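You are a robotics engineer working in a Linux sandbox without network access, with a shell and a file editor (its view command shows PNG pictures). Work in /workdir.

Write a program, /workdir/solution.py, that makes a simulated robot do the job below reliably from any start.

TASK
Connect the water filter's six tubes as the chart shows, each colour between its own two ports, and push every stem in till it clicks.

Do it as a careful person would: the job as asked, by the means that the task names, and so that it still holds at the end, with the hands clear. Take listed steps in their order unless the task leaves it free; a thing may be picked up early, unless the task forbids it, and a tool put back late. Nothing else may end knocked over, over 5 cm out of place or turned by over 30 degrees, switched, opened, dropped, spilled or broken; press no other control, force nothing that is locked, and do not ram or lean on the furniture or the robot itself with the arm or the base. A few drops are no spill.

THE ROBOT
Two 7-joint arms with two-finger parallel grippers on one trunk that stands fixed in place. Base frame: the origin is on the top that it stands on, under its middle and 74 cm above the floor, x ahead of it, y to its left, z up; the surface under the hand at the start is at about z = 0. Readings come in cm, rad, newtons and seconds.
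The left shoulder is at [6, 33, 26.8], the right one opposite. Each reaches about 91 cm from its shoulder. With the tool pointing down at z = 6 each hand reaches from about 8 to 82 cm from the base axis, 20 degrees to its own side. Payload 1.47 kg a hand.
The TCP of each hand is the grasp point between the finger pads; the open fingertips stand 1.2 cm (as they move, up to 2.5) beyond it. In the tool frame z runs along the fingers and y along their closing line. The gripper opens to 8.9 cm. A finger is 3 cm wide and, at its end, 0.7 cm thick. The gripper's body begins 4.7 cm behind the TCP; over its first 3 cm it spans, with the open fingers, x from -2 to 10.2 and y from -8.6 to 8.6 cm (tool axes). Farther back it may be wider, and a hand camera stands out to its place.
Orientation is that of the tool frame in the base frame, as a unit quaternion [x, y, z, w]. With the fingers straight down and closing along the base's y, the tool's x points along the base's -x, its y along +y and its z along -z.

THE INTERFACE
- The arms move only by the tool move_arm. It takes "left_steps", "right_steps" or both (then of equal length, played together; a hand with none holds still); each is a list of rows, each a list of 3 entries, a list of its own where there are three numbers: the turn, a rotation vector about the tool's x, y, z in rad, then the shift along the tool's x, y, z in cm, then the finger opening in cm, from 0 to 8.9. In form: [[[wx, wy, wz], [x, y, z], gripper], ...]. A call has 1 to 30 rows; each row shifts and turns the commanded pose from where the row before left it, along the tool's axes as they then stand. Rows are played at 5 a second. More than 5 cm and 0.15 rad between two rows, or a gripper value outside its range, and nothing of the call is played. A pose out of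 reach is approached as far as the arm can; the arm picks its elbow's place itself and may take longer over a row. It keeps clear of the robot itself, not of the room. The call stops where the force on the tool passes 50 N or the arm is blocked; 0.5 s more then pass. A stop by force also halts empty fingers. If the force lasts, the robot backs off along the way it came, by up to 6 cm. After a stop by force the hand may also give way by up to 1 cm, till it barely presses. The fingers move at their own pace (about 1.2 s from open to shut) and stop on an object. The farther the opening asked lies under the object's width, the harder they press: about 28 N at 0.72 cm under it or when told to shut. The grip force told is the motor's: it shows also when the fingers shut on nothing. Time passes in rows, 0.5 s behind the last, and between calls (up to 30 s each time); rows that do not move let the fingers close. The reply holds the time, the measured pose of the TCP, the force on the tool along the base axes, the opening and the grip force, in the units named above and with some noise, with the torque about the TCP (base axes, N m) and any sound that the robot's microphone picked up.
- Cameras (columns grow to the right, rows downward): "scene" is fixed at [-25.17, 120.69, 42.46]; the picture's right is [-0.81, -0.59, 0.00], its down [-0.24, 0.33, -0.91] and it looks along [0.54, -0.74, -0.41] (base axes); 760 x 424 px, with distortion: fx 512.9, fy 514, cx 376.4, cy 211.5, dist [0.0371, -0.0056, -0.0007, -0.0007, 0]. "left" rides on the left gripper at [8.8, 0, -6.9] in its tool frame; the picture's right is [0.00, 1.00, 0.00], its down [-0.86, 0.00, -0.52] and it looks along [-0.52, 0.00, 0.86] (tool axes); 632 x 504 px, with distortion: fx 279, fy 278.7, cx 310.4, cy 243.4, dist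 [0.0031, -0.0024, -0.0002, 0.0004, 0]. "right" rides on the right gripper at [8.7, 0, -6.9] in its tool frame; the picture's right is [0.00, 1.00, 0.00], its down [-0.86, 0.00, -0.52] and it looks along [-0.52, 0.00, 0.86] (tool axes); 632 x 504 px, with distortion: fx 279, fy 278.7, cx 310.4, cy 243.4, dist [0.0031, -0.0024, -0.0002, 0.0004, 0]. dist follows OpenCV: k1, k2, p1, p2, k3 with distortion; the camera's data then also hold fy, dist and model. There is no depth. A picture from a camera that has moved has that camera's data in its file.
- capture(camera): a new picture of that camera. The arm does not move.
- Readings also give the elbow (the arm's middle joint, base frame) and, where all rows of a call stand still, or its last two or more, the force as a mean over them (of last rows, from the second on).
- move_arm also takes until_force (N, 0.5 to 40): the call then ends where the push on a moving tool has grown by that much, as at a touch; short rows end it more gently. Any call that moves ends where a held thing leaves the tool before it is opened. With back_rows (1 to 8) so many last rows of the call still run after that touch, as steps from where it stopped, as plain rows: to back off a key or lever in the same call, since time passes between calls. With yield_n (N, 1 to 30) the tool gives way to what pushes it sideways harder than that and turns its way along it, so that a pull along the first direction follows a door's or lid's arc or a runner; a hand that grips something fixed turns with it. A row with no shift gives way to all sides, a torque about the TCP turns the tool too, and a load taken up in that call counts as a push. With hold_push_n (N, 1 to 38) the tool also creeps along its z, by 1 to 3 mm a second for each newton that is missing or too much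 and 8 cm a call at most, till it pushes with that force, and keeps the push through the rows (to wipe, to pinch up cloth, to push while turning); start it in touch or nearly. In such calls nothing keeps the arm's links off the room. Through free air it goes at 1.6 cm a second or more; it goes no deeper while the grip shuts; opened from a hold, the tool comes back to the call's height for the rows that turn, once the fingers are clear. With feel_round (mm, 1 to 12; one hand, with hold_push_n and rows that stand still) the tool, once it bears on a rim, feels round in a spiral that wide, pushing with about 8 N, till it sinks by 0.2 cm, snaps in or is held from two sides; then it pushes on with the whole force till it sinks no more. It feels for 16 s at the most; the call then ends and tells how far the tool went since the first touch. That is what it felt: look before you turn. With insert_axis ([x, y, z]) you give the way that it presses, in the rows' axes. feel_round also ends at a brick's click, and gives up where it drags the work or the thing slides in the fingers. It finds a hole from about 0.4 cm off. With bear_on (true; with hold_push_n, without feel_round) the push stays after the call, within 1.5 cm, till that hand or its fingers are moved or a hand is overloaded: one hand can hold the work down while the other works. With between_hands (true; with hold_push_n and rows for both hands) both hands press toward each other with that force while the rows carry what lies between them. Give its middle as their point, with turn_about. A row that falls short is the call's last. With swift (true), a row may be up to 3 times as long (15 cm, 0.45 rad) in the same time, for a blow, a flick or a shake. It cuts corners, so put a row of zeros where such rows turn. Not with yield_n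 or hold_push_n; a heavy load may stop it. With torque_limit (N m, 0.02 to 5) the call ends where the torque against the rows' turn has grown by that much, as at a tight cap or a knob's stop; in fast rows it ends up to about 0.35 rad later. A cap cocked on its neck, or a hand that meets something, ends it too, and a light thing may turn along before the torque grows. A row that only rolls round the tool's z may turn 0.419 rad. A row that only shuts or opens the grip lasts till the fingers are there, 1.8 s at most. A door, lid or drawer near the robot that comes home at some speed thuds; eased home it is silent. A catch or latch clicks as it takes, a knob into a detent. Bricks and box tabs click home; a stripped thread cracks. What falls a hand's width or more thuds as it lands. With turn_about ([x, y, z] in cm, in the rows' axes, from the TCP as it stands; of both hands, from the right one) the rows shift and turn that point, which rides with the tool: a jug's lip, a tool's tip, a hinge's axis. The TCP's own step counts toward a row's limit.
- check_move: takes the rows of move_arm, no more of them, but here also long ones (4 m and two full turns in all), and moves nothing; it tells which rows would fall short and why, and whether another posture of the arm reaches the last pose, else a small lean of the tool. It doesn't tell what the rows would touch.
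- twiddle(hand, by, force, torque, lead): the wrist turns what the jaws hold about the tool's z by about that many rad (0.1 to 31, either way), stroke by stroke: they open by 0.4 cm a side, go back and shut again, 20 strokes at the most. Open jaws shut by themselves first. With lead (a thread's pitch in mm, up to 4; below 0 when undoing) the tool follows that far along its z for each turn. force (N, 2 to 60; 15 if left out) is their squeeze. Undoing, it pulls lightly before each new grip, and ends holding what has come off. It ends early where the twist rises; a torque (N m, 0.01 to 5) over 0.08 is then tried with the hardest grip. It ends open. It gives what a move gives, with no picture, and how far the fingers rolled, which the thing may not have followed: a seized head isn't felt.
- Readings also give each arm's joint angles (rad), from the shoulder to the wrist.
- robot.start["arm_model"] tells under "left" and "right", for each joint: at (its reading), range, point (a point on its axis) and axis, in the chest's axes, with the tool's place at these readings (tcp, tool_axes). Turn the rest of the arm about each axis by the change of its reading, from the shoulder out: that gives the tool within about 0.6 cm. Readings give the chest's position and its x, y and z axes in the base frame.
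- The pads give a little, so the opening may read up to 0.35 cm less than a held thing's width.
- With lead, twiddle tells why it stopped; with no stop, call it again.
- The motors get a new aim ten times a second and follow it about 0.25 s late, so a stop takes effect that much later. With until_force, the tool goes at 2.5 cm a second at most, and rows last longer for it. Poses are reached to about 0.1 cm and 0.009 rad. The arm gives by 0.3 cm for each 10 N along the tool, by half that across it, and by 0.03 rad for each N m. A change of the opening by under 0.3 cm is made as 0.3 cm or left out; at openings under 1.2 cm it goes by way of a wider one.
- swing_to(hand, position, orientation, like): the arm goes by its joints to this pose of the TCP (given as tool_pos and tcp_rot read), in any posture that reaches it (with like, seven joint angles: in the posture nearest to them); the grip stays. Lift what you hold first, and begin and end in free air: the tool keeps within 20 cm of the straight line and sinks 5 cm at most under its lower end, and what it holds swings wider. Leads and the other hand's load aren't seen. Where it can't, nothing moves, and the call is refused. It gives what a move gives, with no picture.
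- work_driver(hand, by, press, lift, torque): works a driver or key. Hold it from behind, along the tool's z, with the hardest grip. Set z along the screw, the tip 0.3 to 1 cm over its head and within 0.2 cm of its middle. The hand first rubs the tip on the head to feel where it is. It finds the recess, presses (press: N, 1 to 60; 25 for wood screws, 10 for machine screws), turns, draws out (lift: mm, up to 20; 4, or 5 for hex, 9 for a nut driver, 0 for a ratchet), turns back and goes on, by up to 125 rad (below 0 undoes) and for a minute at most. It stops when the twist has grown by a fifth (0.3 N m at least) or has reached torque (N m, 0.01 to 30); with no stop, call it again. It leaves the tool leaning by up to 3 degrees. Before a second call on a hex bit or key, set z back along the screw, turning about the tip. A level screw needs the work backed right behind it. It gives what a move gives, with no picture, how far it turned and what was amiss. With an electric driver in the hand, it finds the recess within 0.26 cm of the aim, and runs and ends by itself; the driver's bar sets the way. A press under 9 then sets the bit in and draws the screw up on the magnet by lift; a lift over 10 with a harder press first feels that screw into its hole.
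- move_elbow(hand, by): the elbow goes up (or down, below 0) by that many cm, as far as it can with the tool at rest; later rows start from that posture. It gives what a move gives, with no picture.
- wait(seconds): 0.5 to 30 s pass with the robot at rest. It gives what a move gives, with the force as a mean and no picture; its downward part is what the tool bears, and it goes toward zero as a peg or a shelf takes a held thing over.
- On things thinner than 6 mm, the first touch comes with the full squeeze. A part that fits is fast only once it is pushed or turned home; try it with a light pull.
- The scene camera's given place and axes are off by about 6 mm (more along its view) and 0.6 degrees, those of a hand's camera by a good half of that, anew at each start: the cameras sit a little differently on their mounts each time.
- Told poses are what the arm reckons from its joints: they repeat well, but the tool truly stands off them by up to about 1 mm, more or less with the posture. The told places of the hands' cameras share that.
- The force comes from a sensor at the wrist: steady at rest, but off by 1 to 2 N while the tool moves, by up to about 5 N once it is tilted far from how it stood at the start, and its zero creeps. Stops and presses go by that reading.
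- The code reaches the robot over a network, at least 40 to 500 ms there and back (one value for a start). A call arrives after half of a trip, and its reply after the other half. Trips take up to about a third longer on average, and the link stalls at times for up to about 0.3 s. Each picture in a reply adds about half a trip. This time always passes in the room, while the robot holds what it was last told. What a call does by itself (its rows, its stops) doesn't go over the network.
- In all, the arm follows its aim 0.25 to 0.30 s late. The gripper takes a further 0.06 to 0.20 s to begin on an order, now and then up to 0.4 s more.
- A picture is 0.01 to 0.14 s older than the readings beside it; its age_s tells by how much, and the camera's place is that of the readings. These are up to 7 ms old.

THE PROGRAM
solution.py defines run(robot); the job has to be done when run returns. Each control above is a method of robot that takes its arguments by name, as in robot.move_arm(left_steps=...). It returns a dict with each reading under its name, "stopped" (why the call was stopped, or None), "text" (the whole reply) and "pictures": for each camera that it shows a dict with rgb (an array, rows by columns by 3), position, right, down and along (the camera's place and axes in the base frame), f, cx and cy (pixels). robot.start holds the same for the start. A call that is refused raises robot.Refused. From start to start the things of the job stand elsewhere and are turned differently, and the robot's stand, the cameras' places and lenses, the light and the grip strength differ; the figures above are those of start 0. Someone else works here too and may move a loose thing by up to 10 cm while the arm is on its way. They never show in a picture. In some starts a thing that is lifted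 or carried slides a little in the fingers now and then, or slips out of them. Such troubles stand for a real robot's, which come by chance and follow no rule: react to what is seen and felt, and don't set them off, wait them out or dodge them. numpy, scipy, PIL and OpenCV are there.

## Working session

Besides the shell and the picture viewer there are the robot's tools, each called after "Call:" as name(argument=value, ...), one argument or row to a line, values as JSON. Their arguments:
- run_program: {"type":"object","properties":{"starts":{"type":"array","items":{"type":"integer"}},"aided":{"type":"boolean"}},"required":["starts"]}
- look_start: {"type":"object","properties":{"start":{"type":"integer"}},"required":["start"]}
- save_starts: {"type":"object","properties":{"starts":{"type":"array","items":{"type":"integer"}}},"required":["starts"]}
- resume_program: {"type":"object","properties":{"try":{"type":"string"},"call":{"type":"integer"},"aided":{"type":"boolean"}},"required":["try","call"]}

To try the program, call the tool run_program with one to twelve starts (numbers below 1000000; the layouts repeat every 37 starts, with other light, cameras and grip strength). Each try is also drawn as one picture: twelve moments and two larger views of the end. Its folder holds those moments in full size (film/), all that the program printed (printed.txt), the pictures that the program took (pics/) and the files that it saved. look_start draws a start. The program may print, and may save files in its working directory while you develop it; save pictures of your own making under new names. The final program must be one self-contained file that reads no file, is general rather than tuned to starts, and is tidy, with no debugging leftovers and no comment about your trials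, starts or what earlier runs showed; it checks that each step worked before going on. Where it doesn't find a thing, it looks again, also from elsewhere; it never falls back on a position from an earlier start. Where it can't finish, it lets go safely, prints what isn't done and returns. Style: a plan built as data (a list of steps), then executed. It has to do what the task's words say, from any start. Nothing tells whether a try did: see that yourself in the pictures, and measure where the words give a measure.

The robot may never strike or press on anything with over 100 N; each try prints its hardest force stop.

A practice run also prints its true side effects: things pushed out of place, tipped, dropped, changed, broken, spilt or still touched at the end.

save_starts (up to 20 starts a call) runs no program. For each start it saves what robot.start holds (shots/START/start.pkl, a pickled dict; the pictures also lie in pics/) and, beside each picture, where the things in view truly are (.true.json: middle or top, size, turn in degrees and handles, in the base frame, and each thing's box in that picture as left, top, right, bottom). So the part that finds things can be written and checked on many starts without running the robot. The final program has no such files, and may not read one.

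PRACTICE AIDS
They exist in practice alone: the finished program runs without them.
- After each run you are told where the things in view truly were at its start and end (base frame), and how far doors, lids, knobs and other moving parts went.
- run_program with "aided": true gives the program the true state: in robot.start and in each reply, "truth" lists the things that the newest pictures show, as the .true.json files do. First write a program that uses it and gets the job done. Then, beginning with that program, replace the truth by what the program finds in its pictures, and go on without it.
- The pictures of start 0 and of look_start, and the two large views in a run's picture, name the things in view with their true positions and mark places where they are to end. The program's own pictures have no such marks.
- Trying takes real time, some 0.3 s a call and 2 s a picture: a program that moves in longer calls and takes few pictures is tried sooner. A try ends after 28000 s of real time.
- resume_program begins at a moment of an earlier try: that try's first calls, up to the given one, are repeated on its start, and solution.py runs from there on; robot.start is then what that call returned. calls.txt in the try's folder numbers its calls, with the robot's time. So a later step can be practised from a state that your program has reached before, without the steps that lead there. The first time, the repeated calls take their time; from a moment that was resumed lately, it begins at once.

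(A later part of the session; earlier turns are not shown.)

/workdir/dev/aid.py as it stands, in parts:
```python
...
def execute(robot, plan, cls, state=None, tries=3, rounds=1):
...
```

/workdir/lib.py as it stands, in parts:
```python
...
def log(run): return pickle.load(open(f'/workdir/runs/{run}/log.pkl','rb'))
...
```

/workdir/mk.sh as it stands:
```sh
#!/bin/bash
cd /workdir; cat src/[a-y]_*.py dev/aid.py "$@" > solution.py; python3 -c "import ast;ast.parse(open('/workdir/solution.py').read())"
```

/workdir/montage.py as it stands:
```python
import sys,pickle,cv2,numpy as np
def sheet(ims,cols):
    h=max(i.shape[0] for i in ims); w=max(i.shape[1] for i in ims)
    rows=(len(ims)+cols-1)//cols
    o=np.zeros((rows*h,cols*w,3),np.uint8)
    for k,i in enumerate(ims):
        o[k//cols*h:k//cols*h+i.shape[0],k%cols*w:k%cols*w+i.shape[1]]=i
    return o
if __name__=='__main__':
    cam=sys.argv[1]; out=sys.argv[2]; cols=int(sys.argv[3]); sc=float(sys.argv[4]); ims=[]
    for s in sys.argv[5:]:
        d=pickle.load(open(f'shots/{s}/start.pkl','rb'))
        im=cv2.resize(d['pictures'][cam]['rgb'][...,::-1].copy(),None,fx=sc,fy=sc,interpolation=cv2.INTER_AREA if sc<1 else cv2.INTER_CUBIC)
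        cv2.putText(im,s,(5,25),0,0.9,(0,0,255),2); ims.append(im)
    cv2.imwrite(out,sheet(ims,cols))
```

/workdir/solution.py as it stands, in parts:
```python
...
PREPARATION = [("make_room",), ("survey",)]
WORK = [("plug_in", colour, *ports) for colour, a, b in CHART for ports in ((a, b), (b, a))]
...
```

View /workdir/v/r34.png

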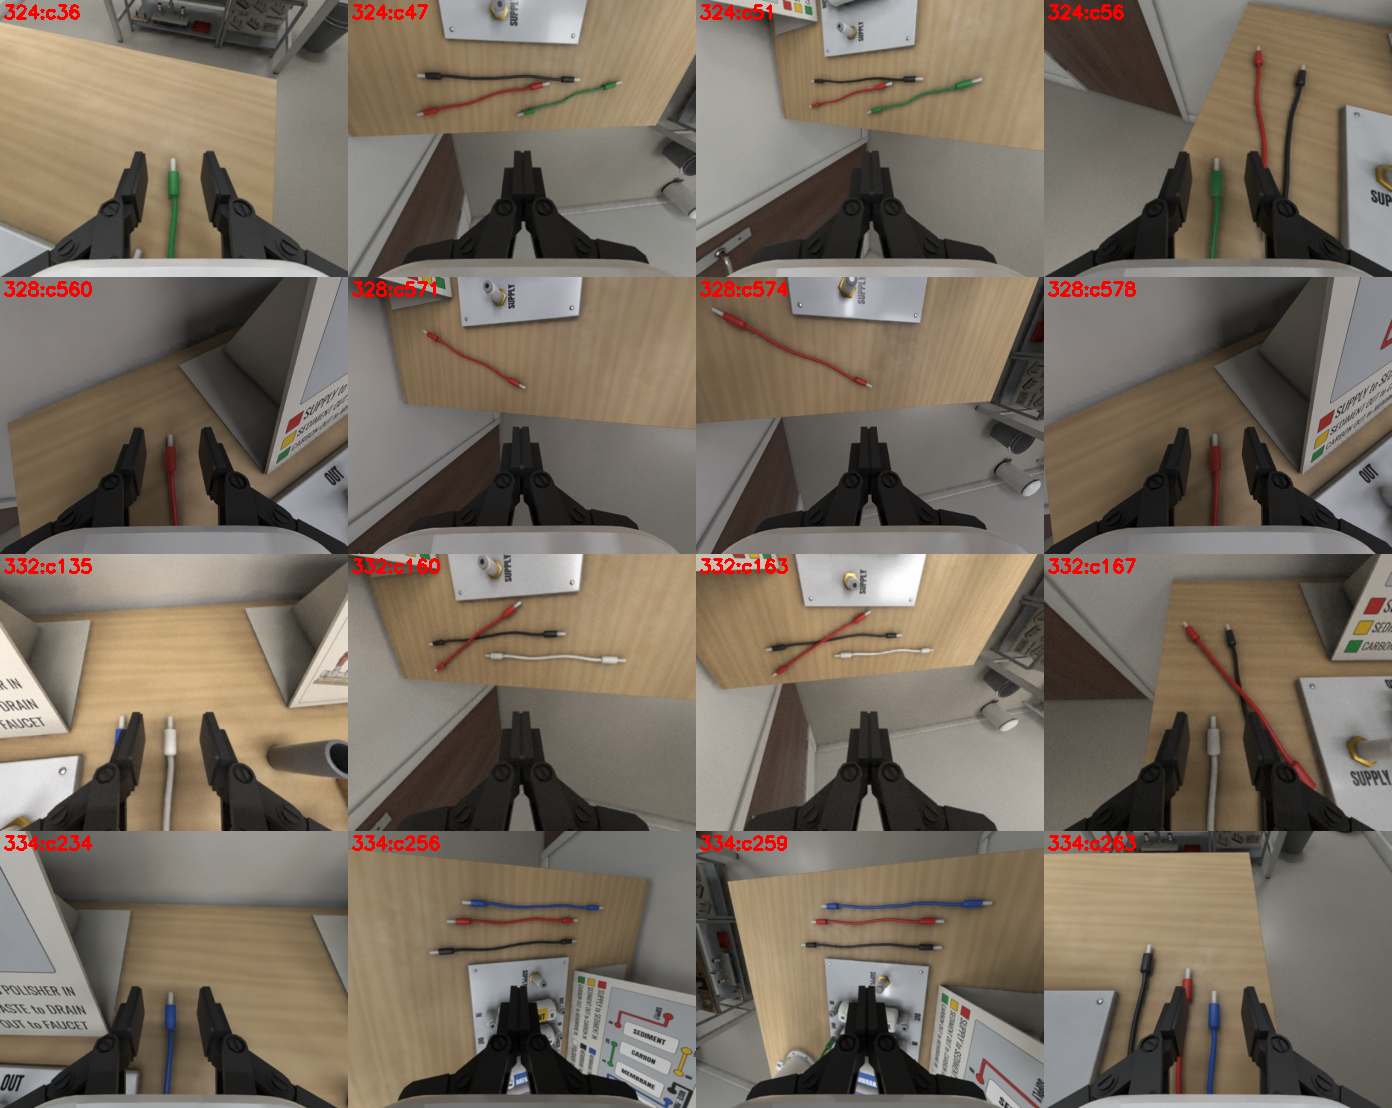

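```bash
cd /workdir; grep -n -i "open(\|pickle\|truth\|note(\|import \|start [0-9]\|trial\|debug\|TODO" solution.py; grep -n "print(" solution.py; grep -n "#" solution.py | grep -v -- "-----" | cut -c1-150
```

```text
6:from collections import Counter, namedtuple
7:from contextlib import suppress
8:from itertools import islice
10:import cv2
11:import numpy as np
12:from scipy import ndimage
13:from scipy.optimize import least_squares
14:from scipy.spatial import cKDTree
15:from scipy.spatial.transform import Rotation as Rot
1866:            print(step, *arguments, "-", trouble)
1880:        print(f"Not done: the {colour} tube is not plugged into {port}.")
1882:        print("All twelve stems have clicked home.")
17:# The chart: each tube's colour and its two ports, in the order in which they are connected.
27:# The board's ports in its own frame: x toward the chart, y toward the supply.
35:CARTRIDGES = [(12.5, 2.65), (5.0, 2.65), (-3.8, 3.2), (-12.6, 2.65)]  # y and radius
41:STANDS_UP = 20  # a shorter tube carries its own weight
232:# For each colour, where log(red / green), log(green / blue) and the lightness begin to fit, fit and end to.
463:UNSEEN = 0.2                              # what a part counts that a picture can't show
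464:SEEN, CLEAR = 0.32, 0.45                  # the scores from which on a plug counts as seen, and as clearly seen
465:FAINT, LIKELY, CERTAIN = 0.3, 0.46, 0.54  # the like for a whole tube
466:ROUGH = (0.4, 0.4, 0.4, 0.15, 0.15)       # how far a plug may be from a first guess
468:# A loose tube: how well it is seen, those of its plugs that are seen, its course and the pictures that show it.
492:# Points of a plug's outline: place along it, place across it, how far a slanting view moves the point
493:# along it, the outline's outward normal (along, across), weight, and whether it belongs to the stem.
682:# Boxes in the board's frame to keep out of: the parts and the chart of the work place next to this one.
988:SHUT, LOOSE, AJAR, WIDE = 1.4, 2.0, 2.6, 4.4  # the fingers' gap on a plug, to leave one, pass over one and see one
989:SHUT_ON_TUBE = 0.51                           # and their gap on a bare tube
990:HOVER = 1.5                                   # the tip's height over a port before it is aimed
991:STAND_OFF = 6                                 # from how far the hand takes its last look at a plug
992:JAWS = np.array([(x, 0, z) for x in (-0.8, 0.8) for z in (0.8, -1.2, -3.2)])  # points between the fingers
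994:# A way to take a plug and move it: the plug's poses from where it is on, with the postures for them.
1011:# Holds with their prices: for a plug that lies on the table, for one in the air, and just to move one.
1012:# The last ones are for a point of a tube in the air.
1314:CAUGHT, ENTERED = 0.42, 0.65  # how deep a stem is that sticks in the bore's mouth, and one that is surely in it
1435:# Places from which to look down for the board.
1437:# Eye, target and the heading of the picture's foot, in the board's frame, for the views of its ports.
1440:# Corners of the parts of the table on which to look for tubes, in the board's frame.
1443:NEAR = 27  # from how far a free plug is seen well
1459:        self.held = self.hold = None          # the colour of the tube in the fingers, and its plug's pose in them
1460:        self.thickness = SHUT                 # how far apart the fingers are on what they hold
1461:        self.trail = []                       # the postures and poses by which the held plug has been bent over
1462:        self.offsets = [np.zeros(3)]          # how far from where the ports should be the stems have gone in
1463:        self.moved, self.bent = set(), set()  # tubes that have been laid elsewhere, and that have been bent over
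1464:        self.tries = Counter()                # how often a way to take each tube's free plug has been sought
1466:    # ---- steps
1528:    # ---- getting about
1565:    # ---- looking
1660:    # ---- handling plugs
```

```bash
cd /workdir; grep -l "did not get through" runs/*/printed.txt runs/*/notes.txt 2>/dev/null; echo; cat runs/02[67]_*/printed.txt | grep -v "All twelve" | sed 's/.* - //' | sort | uniq -c | sort -rn; echo; grep -h "REFUSED" runs/03[1-3]*/notes.txt | sed 's/REFUSED [0-9]* //' | cut -c1-170 | sed 's/[0-9.]\+/#/g' | sort | uniq -c | sort -rn | head; echo; grep -c REFUSED runs/033*/notes.txt runs/025*/notes.txt; diff <(grep -A16 "def lift_to" src_old5/m_job.py) <(grep -A16 "def lift_to" src/m_job.py)
```

```text
runs/016_start24/printed.txt
runs/017_start3/printed.txt
runs/020_start29/printed.txt
runs/027_start323/printed.txt
runs/031_start410/printed.txt
runs/034_start332/printed.txt
runs/034_start334/printed.txt
runs/016_start24/notes.txt
runs/017_start3/notes.txt
runs/020_start29/notes.txt
runs/031_start410/notes.txt

     14 the plug is not where it was
     13 the tube is not in the fingers as it should be
      4 there is no way to take the tube
      3 there is no room for the fingers
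      3 the bore was not found
      1 the tube is not seen
      1 the stem did not click
      1 the free plug could not be taken where it hung
      1 the arm did not get through with the plug
      1 Not done: the white tube is not plugged into polisher out.
      1 Not done: the white tube is not plugged into faucet.

     96 swing_to it found no way there; nothing moved

runs/033_start437/notes.txt:5
runs/033_start448/notes.txt:3
runs/033_start455/notes.txt:1
runs/033_start456/notes.txt:4
runs/033_start468/notes.txt:5
runs/033_start473/notes.txt:3
runs/033_start478/notes.txt:2
runs/033_start479/notes.txt:2
runs/025_start103/notes.txt:0
runs/025_start14/notes.txt:0
runs/025_start30/notes.txt:2
runs/025_start36/notes.txt:1
runs/025_start49/notes.txt:0
runs/025_start85/notes.txt:3
3,4c3,4
<         tool = way.plugs[0] @ np.linalg.inv(way.hold)
<         self.arm.nudge(UP * max(0, 31 - (self.arm.aim @ way.hold)[2, 3]), 2.5)
---
>         arm, start, tool = self.arm, self.arm.aim, way.plugs[0] @ np.linalg.inv(way.hold)
>         arm.nudge(UP, 1.0)
5a6,12
>         arm.nudge(UP * max(0, 31 - (arm.aim @ way.hold)[2, 3]), 1.2, until_force=9)
>         self.check_grip()
>         if arm.reply["stopped"]:
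>             self.chooser.failed.append(start)
>             arm.glide([shifted(start, 0.5 * UP)], 1.2)
>             self.let_go()
>             raise Trouble("something holds the tube down")
11,17d17
<     def view_of(self, points, distance, wanted, earlier=()):
<         """A picture of the points from about this far, from about one of the wanted directions."""
<         self.arm.grip(0)
<         if self.arm.width > 0.3:
<             self.arm.grip(WIDE)
<             raise Trouble("something is caught between the fingers")
<         for tool, q in self.chooser.viewpoints(self.arm, points, distance, wanted, earlier)[:5]:
```

```bash
cd /workdir; export OMP_NUM_THREADS=1 OPENBLAS_NUM_THREADS=1; cat > t67.py <<'E'
from lib import *
import re
for d in sorted(glob.glob('runs/033_*'))+['runs/031_start410']:
    run=d[5:]; L={e[0]:e for e in log(run)}; N=open(d+'/notes.txt').read().split('\n')
    step=''; seen=set()
    for l in N:
        if l.startswith('=='): step=' '.join(l.split()[1:5])
        if l.startswith('TROUBLE') and 'through' in l: print('   ',l)
        if l.startswith('REFUSED'):
            n=int(l.split()[1])
            if n in seen: continue
            p=max(k for k in L if k<n and 'left_joint angles' in L[k][3]); print(run[-3:],step,'call',n,'from',np.round(L[p][3]['left_tool_pos']),np.round(L[p][3]['left_joint angles'],1))
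            k=n; out=[]
            while k<n+14:
                seen.add(k)
                if k not in L: out.append('R')
                elif L[k][1] in('wait','capture'): break
                else:
                    e=L[k]; out.append(('s' if e[1]=='swing_to' else 'GLIDE')+('!' if e[3]['stopped'] else '')+('(short)' if 'out of reach' in e[3]['text'] else ''))
                k+=1
            print('      ',' '.join(out), '|', L[min(j for j in L if j>n)][2]['tag'])
E
python3 t67.py
```

```text
437 plug_in green carbon out call 94 from [18. 41. 53.] [-0.1 -0.5  0.   1.6 -0.4  2.5 -0.4]
       R s R s R GLIDE GLIDE | take green
437 plug_in white polisher out call 171 from [22. 13. 33.] [ 2.1 -0.8 -1.2  2.1  0.1  1.9 -1.9]
       R s s s s s | 
437 plug_in yellow carbon in call 594 from [32. 53. 42.] [-0.4 -0.4 -0.9  2.3  1.   1.9  0.3]
       R s s GLIDE | take yellow
448 plug_in green carbon out call 81 from [28. 33. 32.] [ 0.8 -0.5  0.2  2.7 -0.9  2.  -1.9]
       R s R s s GLIDE | take green
448 plug_in yellow carbon in call 491 from [35. 67. 28.] [-1.2  0.5 -0.3  1.8  1.2  2.2 -0.9]
       R s s GLIDE | take yellow
455 plug_in yellow carbon in call 689 from [33. 68. 35.] [-1.1  0.5 -0.3  1.5  1.   2.3  0.3]
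       R s s GLIDE | take yellow
456 plug_in green carbon out call 86 from [15. 43. 53.] [-0.3 -0.5 -0.   1.6 -0.3  2.5 -0.7]
       R s R s R GLIDE s GLIDE | take green
456 plug_in yellow carbon in call 512 from [29. 65. 28.] [-1.4  0.4 -0.1  1.9  1.   2.1 -0.9]
       R s s GLIDE | take yellow
468 plug_in green carbon out call 79 from [15. 43. 53.] [-0.3 -0.5  0.   1.6 -0.3  2.5 -0.7]
       R s R s R GLIDE s GLIDE | take green
468 plug_in white polisher out call 145 from [ 9. 22. 33.] [ 1.7 -0.9 -0.9  2.5  0.2  2.  -2.1]
       R s s s s s | 
468 plug_in yellow carbon in call 501 from [33. 68. 33.] [-1.2  0.6 -0.2  1.4  1.   2.3  0.3]
       R s s GLIDE | take yellow
473 plug_in green carbon out call 80 from [16. 42. 53.] [-0.2 -0.5 -0.   1.6 -0.4  2.6 -0.2]
       R s R s R GLIDE s GLIDE | take green
478 plug_in white polisher out call 150 from [25. 17. 33.] [ 2.1 -0.9 -1.4  2.   0.1  2.  -2. ]
       R s s s s s | 
478 plug_in yellow carbon in call 481 from [33. 69. 34.] [-1.2  0.5 -0.3  1.4  1.   2.3  0.3]
       R s s GLIDE | take yellow
479 plug_in white polisher out call 144 from [25. 15. 33.] [ 2.3 -0.9 -1.3  1.9 -0.   2.1 -2. ]
       R s s s s s | 
479 plug_in yellow carbon in call 497 from [33. 70. 30.] [-1.2  0.8 -0.2  1.2  1.   2.5 -0.3]
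       R s s GLIDE | take yellow
410 plug_in green carbon out call 271 from [28. 53. 34.] [-0.7  0.4 -0.   1.5  0.   2.6 -0.5]
       R s s s GLIDE | take green
    TROUBLE 971 the arm did not get through with the plug
410 plug_in yellow carbon in call 1072 from [29. 55. 45.] [-0.3 -0.4 -1.   2.2  1.   1.9 -0.3]
       R s R GLIDE GLIDE | take yellow
```

```bash
cd /workdir; export OMP_NUM_THREADS=1 OPENBLAS_NUM_THREADS=1; python3 - <<'E'
from lib import *
for run,a,b in (('031_start410',958,975),('020_start29',0,0)):
    L={e[0]:e for e in log(run)}
    if not a:
        import re; n=int(re.search(r'TROUBLE (\d+) the arm did not get through',open(f'runs/{run}/notes.txt').read())[1]); a,b=n-9,n+1
    print(run)
    for k in range(a,b):
        if k not in L: print(k,'refused'); continue
        e=L[k]; r=e[3]
        if 'left_tool_pos' in r: print(k,e[1],len(e[2].get('left_steps',[])),np.round(r['left_tool_pos']),np.round(r['left_joint angles'],1),np.round(r['left_wrist_force']),r['left_width'],r['stopped'],'SHORT' if 'out of reach' in r['text'] else '')
E
```

```text
031_start410
958 swing_to 0 [20. 70. 22.] [-1.4 -0.6  0.2  2.8  0.9  0.4 -0.3] [ 0. -0. -1.] 0.0 None 
959 wait 0 [20. 70. 22.] [-1.4 -0.6  0.2  2.8  0.9  0.4 -0.3] [ 0. -0. -1.] 0.0 None 
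961 swing_to 0 [35. 54. 34.] [-0.1 -0.8 -0.8  2.5  0.4  1.  -1.4] [ 0. -1. -0.] 0.0 None 
962 swing_to 0 [31. 43. 16.] [ 1.2 -1.  -1.8  2.1 -0.2  1.7 -2.4] [ 1. -1. -1.] 0.0 None 
963 move_arm 1 [31. 43. 16.] [ 1.2 -1.  -1.8  2.1 -0.2  1.7 -2.4] [ 1. -0. -1.] 4.4 None 
964 wait 0 [31. 43. 16.] [ 1.2 -1.  -1.8  2.1 -0.2  1.7 -2.4] [ 0. -1. -1.] 4.4 None 
966 move_arm 5 [32. 42. 12.] [ 1.2 -1.1 -1.8  2.2 -0.2  1.6 -2.4] [ 0. -1. -1.] 2.6 None 
967 move_arm 5 [32. 42. 10.] [ 1.2 -1.1 -1.9  2.2 -0.2  1.5 -2.4] [ 0. -1. -1.] 2.6 None 
968 move_arm 1 [32. 42. 10.] [ 1.2 -1.1 -1.9  2.2 -0.2  1.5 -2.4] [ 1. -0. -0.] 1.4 None 
970 move_arm 10 [32. 42. 17.] [ 1.1 -1.  -1.7  2.2 -0.1  1.6 -2.3] [  2.   0. -16.] 1.4 stopped in row 6 (left hand): the force on the tool passed its limit at 82 N (the readings are from after the stop); the commanded pose is now the measured one 
971 swing_to 0 [31. 43. 17.] [ 1.  -1.  -1.6  2.3 -0.2  1.6 -2.2] [ -4.  -7. -26.] 1.4 stopped (left hand): the force on the tool passed its limit at 65 N (the readings are from after the stop); the commanded pose is now the measured one 
972 move_arm 5 [31. 43. 18.] [ 0.9 -0.9 -1.5  2.3 -0.2  1.5 -2.2] [  4.  -3. -26.] 1.4 stopped in row 5 (left hand): the force on the tool passed its limit at 58 N (the readings are from after the stop); the commanded pose is now the measured one 
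973 move_arm 7 [31. 43. 18.] [ 0.9 -0.9 -1.5  2.3 -0.2  1.5 -2.1] [  6.  -1. -28.] 1.4 stopped in row 3 (left hand): the force on the tool passed its limit at 58 N (the readings are from after the stop); the commanded pose is now the measured one 
974 swing_to 0 [31. 43. 18.] [ 0.9 -0.8 -1.4  2.3 -0.2  1.5 -2.1] [  8.  -1. -28.] 1.4 stopped (left hand): the force on the tool passed its limit at 58 N (the readings are from after the stop); the commanded pose is now the measured one 
020_start29
263 move_arm 13 [39. 20. 33.] [ 0.1 -0.4  0.2  2.1  0.1  1.4  0.2] [ 0.  0. -1.] 1.4 None 
264 refused
265 refused
266 refused
267 move_arm 4 [38. 19. 32.] [ 0.1 -0.5  0.3  2.2  0.1  1.4  0.2] [ 1.  0. -2.] 1.4 None 
268 refused
269 move_arm 4 [36. 18. 32.] [ 0.1 -0.5  0.3  2.2  0.2  1.4  0.2] [10.  9.  4.] 1.4 None 
270 refused
271 refused
272 move_arm 4 [35. 17. 31.] [ 0.1 -0.5  0.3  2.2  0.2  1.4  0.3] [13.  9.  6.] 1.4 None SHORT
```

```bash
cd /workdir; cat > dev/r10.py <<'E'
def run(robot):
    execute(robot, PREPARATION + WORK[:5], Aided, tries=4, rounds=1)
E
./mk.sh dev/r10.py; tail -3 solution.py
```

```text
        pickle.dump(spy.log, open('log.pkl', 'wb')); open('notes.txt', 'w').write('\n'.join(NOTES) + '\n')
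def run(robot):
    execute(robot, PREPARATION + WORK[:5], Aided, tries=4, rounds=1)
```

Call:
run_program(
  starts=[332,334],
  aided=true,
)

```text
start 332: the program ran to its end; ended at 438 s after 276 calls; force stops 0; side effects: none; picture: runs/035_start332/film.png
truly, at the start (base frame, cm): red tube middle [42.2, 81.6, 0.8]; red stem plug middle [31.3, 75.2, 0.7], turned 118.0 degrees; red stem plug middle [53.0, 88.4, 0.7], turned 124.0 degrees; yellow tube middle [18.4, 12.7, 0.5]; yellow stem plug middle [28.6, 9.4, 0.7], turned 72.0 degrees; green tube middle [23.1, 85.6, 0.5]; green stem plug middle [12.4, 85.7, 0.7], turned 89.0 degrees; green stem plug middle [33.8, 85.4, 0.7], turned 89.0 degrees; blue tube middle [30.8, 18.9, 0.4]; blue stem plug middle [16.1, 19.2, 0.7], turned 89.0 degrees; blue stem plug middle [45.5, 18.6, 0.7], turned 89.0 degrees; black tube middle [37.3, 80.6, 0.4]; black stem plug middle [22.6, 80.1, 0.7], turned 90.0 degrees; black stem plug middle [51.9, 82.0, 0.7], turned 98.0 degrees; white tube middle [32.3, 13.9, 0.4]; white stem plug middle [19.6, 15.1, 0.7], turned 85.0 degrees
truly, at the end (base frame, cm): red tube middle [42.2, 81.6, 0.8]; red stem plug middle [31.3, 75.2, 0.7], turned 118.0 degrees; red stem plug middle [53.0, 88.4, 0.7], turned 124.0 degrees; yellow tube middle [18.4, 12.7, 0.5]; yellow stem plug middle [8.2, 15.9, 0.7], turned 72.0 degrees; yellow stem plug middle [28.6, 9.4, 0.7], turned 72.0 degrees; green tube middle [22.7, 48.6, 12.5]; green stem plug middle [22.6, 44.2, 6.8], turned 32.0 degrees; green stem plug middle [22.6, 53.0, 6.8], turned -17.0 degrees; blue tube middle [36.6, 33.6, 12.9]; blue stem plug middle [39.8, 42.1, 6.8], turned -28.0 degrees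; blue stem plug middle [32.1, 21.7, 8.1], turned -17.0 degrees; black tube middle [37.3, 80.6, 0.4]; black stem plug middle [22.6, 80.1, 0.7], turned 90.0 degrees; black stem plug middle [51.9, 82.0, 0.7], turned 98.0 degrees; white tube middle [33.5, 31.5, 12.7]
filled 5 clock 437.7 []

start 334: the program ran to its end; ended at 441 s after 263 calls; force stops 0; side effects: none; picture: runs/035_start334/film.png
truly, at the start (base frame, cm): red tube middle [30.5, 82.0, 0.4]; red stem plug middle [17.8, 82.0, 0.7], turned 90.0 degrees; red stem plug middle [43.2, 82.1, 0.7], turned 90.0 degrees; yellow tube middle [20.2, 11.8, 0.5]; yellow stem plug middle [30.5, 8.8, 0.7], turned 74.0 degrees; green tube middle [23.7, 86.7, 0.5]; green stem plug middle [13.0, 87.8, 0.7], turned 84.0 degrees; green stem plug middle [34.3, 85.6, 0.7], turned 84.0 degrees; blue tube middle [35.3, 19.5, 0.4]; blue stem plug middle [20.6, 19.0, 0.7], turned 92.0 degrees; blue stem plug middle [50.0, 20.0, 0.7], turned 92.0 degrees; black tube middle [28.7, 76.5, 0.4]; black stem plug middle [14.0, 76.1, 0.7], turned 92.0 degrees; black stem plug middle [43.4, 77.0, 0.7], turned 92.0 degrees; white tube middle [34.2, 10.7, 0.4]; white stem plug middle [21.9, 14.0, 0.7], turned 75.0 degrees
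truly, at the end (base frame, cm): red tube middle [30.5, 82.0, 0.4]; red stem plug middle [17.8, 82.0, 0.7], turned 90.0 degrees; red stem plug middle [43.2, 82.1, 0.7], turned 90.0 degrees; yellow tube middle [20.2, 11.8, 0.5]; yellow stem plug middle [9.9, 14.7, 0.7], turned 74.0 degrees; yellow stem plug middle [30.5, 8.8, 0.7], turned 74.0 degrees; green tube middle [22.6, 48.6, 12.5]; green stem plug middle [22.6, 44.2, 6.8], turned 29.0 degrees; green stem plug middle [22.6, 53.0, 6.8], turned -14.0 degrees; blue tube middle [37.1, 33.5, 13.1]; blue stem plug middle [33.4, 21.2, 8.7], turned 171.0 degrees; blue stem plug middle [39.8, 42.1, 6.8], turned 150.0 degrees; black tube middle [28.7, 76.5, 0.4]; black stem plug middle [14.0, 76.1, 0.7], turned 92.0 degrees; black stem plug middle [43.4, 77.0, 0.7], turned 92.0 degrees; white tube middle [33.5, 31.5, 12.7]
filled 5 clock 441.0 []
```

```bash
cd /workdir; cp final_v2.py solution.py; export OMP_NUM_THREADS=1 OPENBLAS_NUM_THREADS=1; cat > t68.py <<'E'
from lib import *
import re
for d in sys.argv[1:]:
    run=d[5:]; L={e[0]:e for e in log(run)}; N=open(d+'/notes.txt').read()
    for m in re.finditer(r'TROUBLE (\d+) the arm did not get through',N):
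        n=int(m[1]); print(run); print([l for l in N[:m.start()].split('\n') if l.startswith('first')][-1])
        for k in range(n-16,n+12):
            if k not in L: print(k,'refused'); continue
            e=L[k]; r=e[3]
            if 'left_tool_pos' in r: print(k,e[1],len(e[2].get('left_steps',[])),np.round(r['left_tool_pos']),np.round(r['left_joint angles'],1),np.round(r['left_wrist_force']),r['left_width'],r['stopped'],[l[:260] for l in r['text'].split('\n') if 'out of reach' in l])
E
python3 t68.py $(ls -d runs/035_*)
```

```text
(no output)
```

```bash
cd /workdir; cat > solution.py <<'E'
def run(robot):
    r = robot.start
    print(r["left_tool_pos"], r["left_joint angles"], r["left_wrist_force"], r["left_width"], r["stopped"])
    print([l[:400] for l in r["text"].split("\n") if "reach" in l or "short" in l or "clear" in l])
E
```

```text
(no output)
```

Call:
resume_program(
  try="034_start332",
  call=145,
)

```text
start 332: the program ran to its end; ended at 251 s after 0 calls; force stops 0; side effects: ro white b is still touched; picture: runs/036_start332/film.png
truly, at the start (base frame, cm): red tube middle [42.2, 81.6, 0.8]; red stem plug middle [31.3, 75.2, 0.7], turned 118.0 degrees; red stem plug middle [53.0, 88.4, 0.7], turned 124.0 degrees; yellow tube middle [18.4, 12.7, 0.5]; yellow stem plug middle [28.6, 9.4, 0.7], turned 72.0 degrees; green tube middle [23.1, 85.6, 0.5]; green stem plug middle [12.4, 85.7, 0.7], turned 89.0 degrees; green stem plug middle [33.8, 85.4, 0.7], turned 89.0 degrees; blue tube middle [30.8, 18.9, 0.4]; blue stem plug middle [16.1, 19.2, 0.7], turned 89.0 degrees; blue stem plug middle [45.5, 18.6, 0.7], turned 89.0 degrees; black tube middle [37.3, 80.6, 0.4]; black stem plug middle [22.6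, 80.1, 0.7], turned 90.0 degrees; black stem plug middle [51.9, 82.0, 0.7], turned 98.0 degrees; white tube middle [32.3, 13.9, 0.4]; white stem plug middle [19.6, 15.1, 0.7], turned 85.0 degrees
truly, at the end (base frame, cm): red tube middle [42.2, 81.6, 0.8]; red stem plug middle [31.3, 75.2, 0.7], turned 118.0 degrees; red stem plug middle [53.0, 88.4, 0.7], turned 124.0 degrees; yellow tube middle [18.4, 12.7, 0.5]; yellow stem plug middle [28.6, 9.4, 0.7], turned 72.0 degrees; green tube middle [22.7, 48.5, 12.5]; green stem plug middle [22.6, 44.2, 6.8], turned 31.0 degrees; green stem plug middle [22.6, 53.0, 6.8], turned -21.0 degrees; blue tube middle [30.8, 18.9, 0.4]; blue stem plug middle [16.1, 19.2, 0.7], turned 89.0 degrees; blue stem plug middle [45.5, 18.6, 0.7], turned 89.0 degrees; black tube middle [37.3, 80.6, 0.4]; black stem plug middle [22.6, 80.1, 0.7], turned 90.0 degrees; black stem plug middle [51.9, 82.0, 0.7], turned 98.0 degrees; white tube middle [31.2, 14.0, 84.6]; white stem plug middle [35.3, 11.4, 96.4], turned 7.0 degrees
[34.38, 14.05, 95.14] [2.812, -0.531, -0.15, 0.492, 1.667, -0.942, -2.648] [0.3, -0.7, 1.5] 1.4 None
['left hand out of reach, approached as far as the arm can: row 1 (row 1: the arm is stretched; short by 3.0 cm and 0.122 rad)']
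```

Call:
resume_program(
  try="034_start334",
  call=241,
)

```text
start 334: the program ran to its end; ended at 429 s after 0 calls; force stops 0; side effects: ro blue b is still touched; picture: runs/037_start334/film.png
truly, at the start (base frame, cm): red tube middle [30.5, 82.0, 0.4]; red stem plug middle [17.8, 82.0, 0.7], turned 90.0 degrees; red stem plug middle [43.2, 82.1, 0.7], turned 90.0 degrees; yellow tube middle [20.2, 11.8, 0.5]; yellow stem plug middle [30.5, 8.8, 0.7], turned 74.0 degrees; green tube middle [23.7, 86.7, 0.5]; green stem plug middle [13.0, 87.8, 0.7], turned 84.0 degrees; green stem plug middle [34.3, 85.6, 0.7], turned 84.0 degrees; blue tube middle [35.3, 19.5, 0.4]; blue stem plug middle [20.6, 19.0, 0.7], turned 92.0 degrees; blue stem plug middle [50.0, 20.0, 0.7], turned 92.0 degrees; black tube middle [28.7, 76.5, 0.4]; black stem plug middle [14.0, 76.1, 0.7], turned 92.0 degrees; black stem plug middle [43.4, 77.0, 0.7], turned 92.0 degrees; white tube middle [34.2, 10.7, 0.4]; white stem plug middle [21.9, 14.0, 0.7], turned 75.0 degrees
truly, at the end (base frame, cm): red tube middle [30.5, 82.0, 0.4]; red stem plug middle [17.8, 82.0, 0.7], turned 90.0 degrees; red stem plug middle [43.2, 82.1, 0.7], turned 90.0 degrees; yellow tube middle [20.2, 11.8, 0.5]; yellow stem plug middle [30.5, 8.8, 0.7], turned 74.0 degrees; green tube middle [22.7, 48.6, 12.5]; green stem plug middle [22.6, 44.2, 6.8], turned 27.0 degrees; green stem plug middle [22.6, 53.0, 6.8], turned -15.0 degrees; blue tube middle [50.4, 32.2, 48.6]; blue stem plug middle [47.2, 28.0, 35.0], turned 117.0 degrees; blue stem plug middle [56.0, 39.1, 59.8], turned 127.0 degrees; black tube middle [28.7, 76.5, 0.4]; black stem plug middle [14.0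, 76.1, 0.7], turned 92.0 degrees; black stem plug middle [43.4, 77.0, 0.7], turned 92.0 degrees; white tube middle [41.6, 28.0, 10.6]; white stem plug middle [44.6, 17.7, 5.3], turned -135.0 degrees
[53.59, 37.57, 60.43] [-2.093, -1.309, 0.492, 1.796, -1.587, -1.094, 3.061] [0.5, 0.0, -1.0] 1.39 None
['left hand out of reach, approached as far as the arm can: row 8 (row 8: joint 7 at its end (1 is at the shoulder); short by 2.4 cm and 0.105 rad)']
```

```bash
cd /workdir; cp final_v2.py solution.py; cmp solution.py runs/034_start324/solution.py && echo restored
```

```text
restored
```

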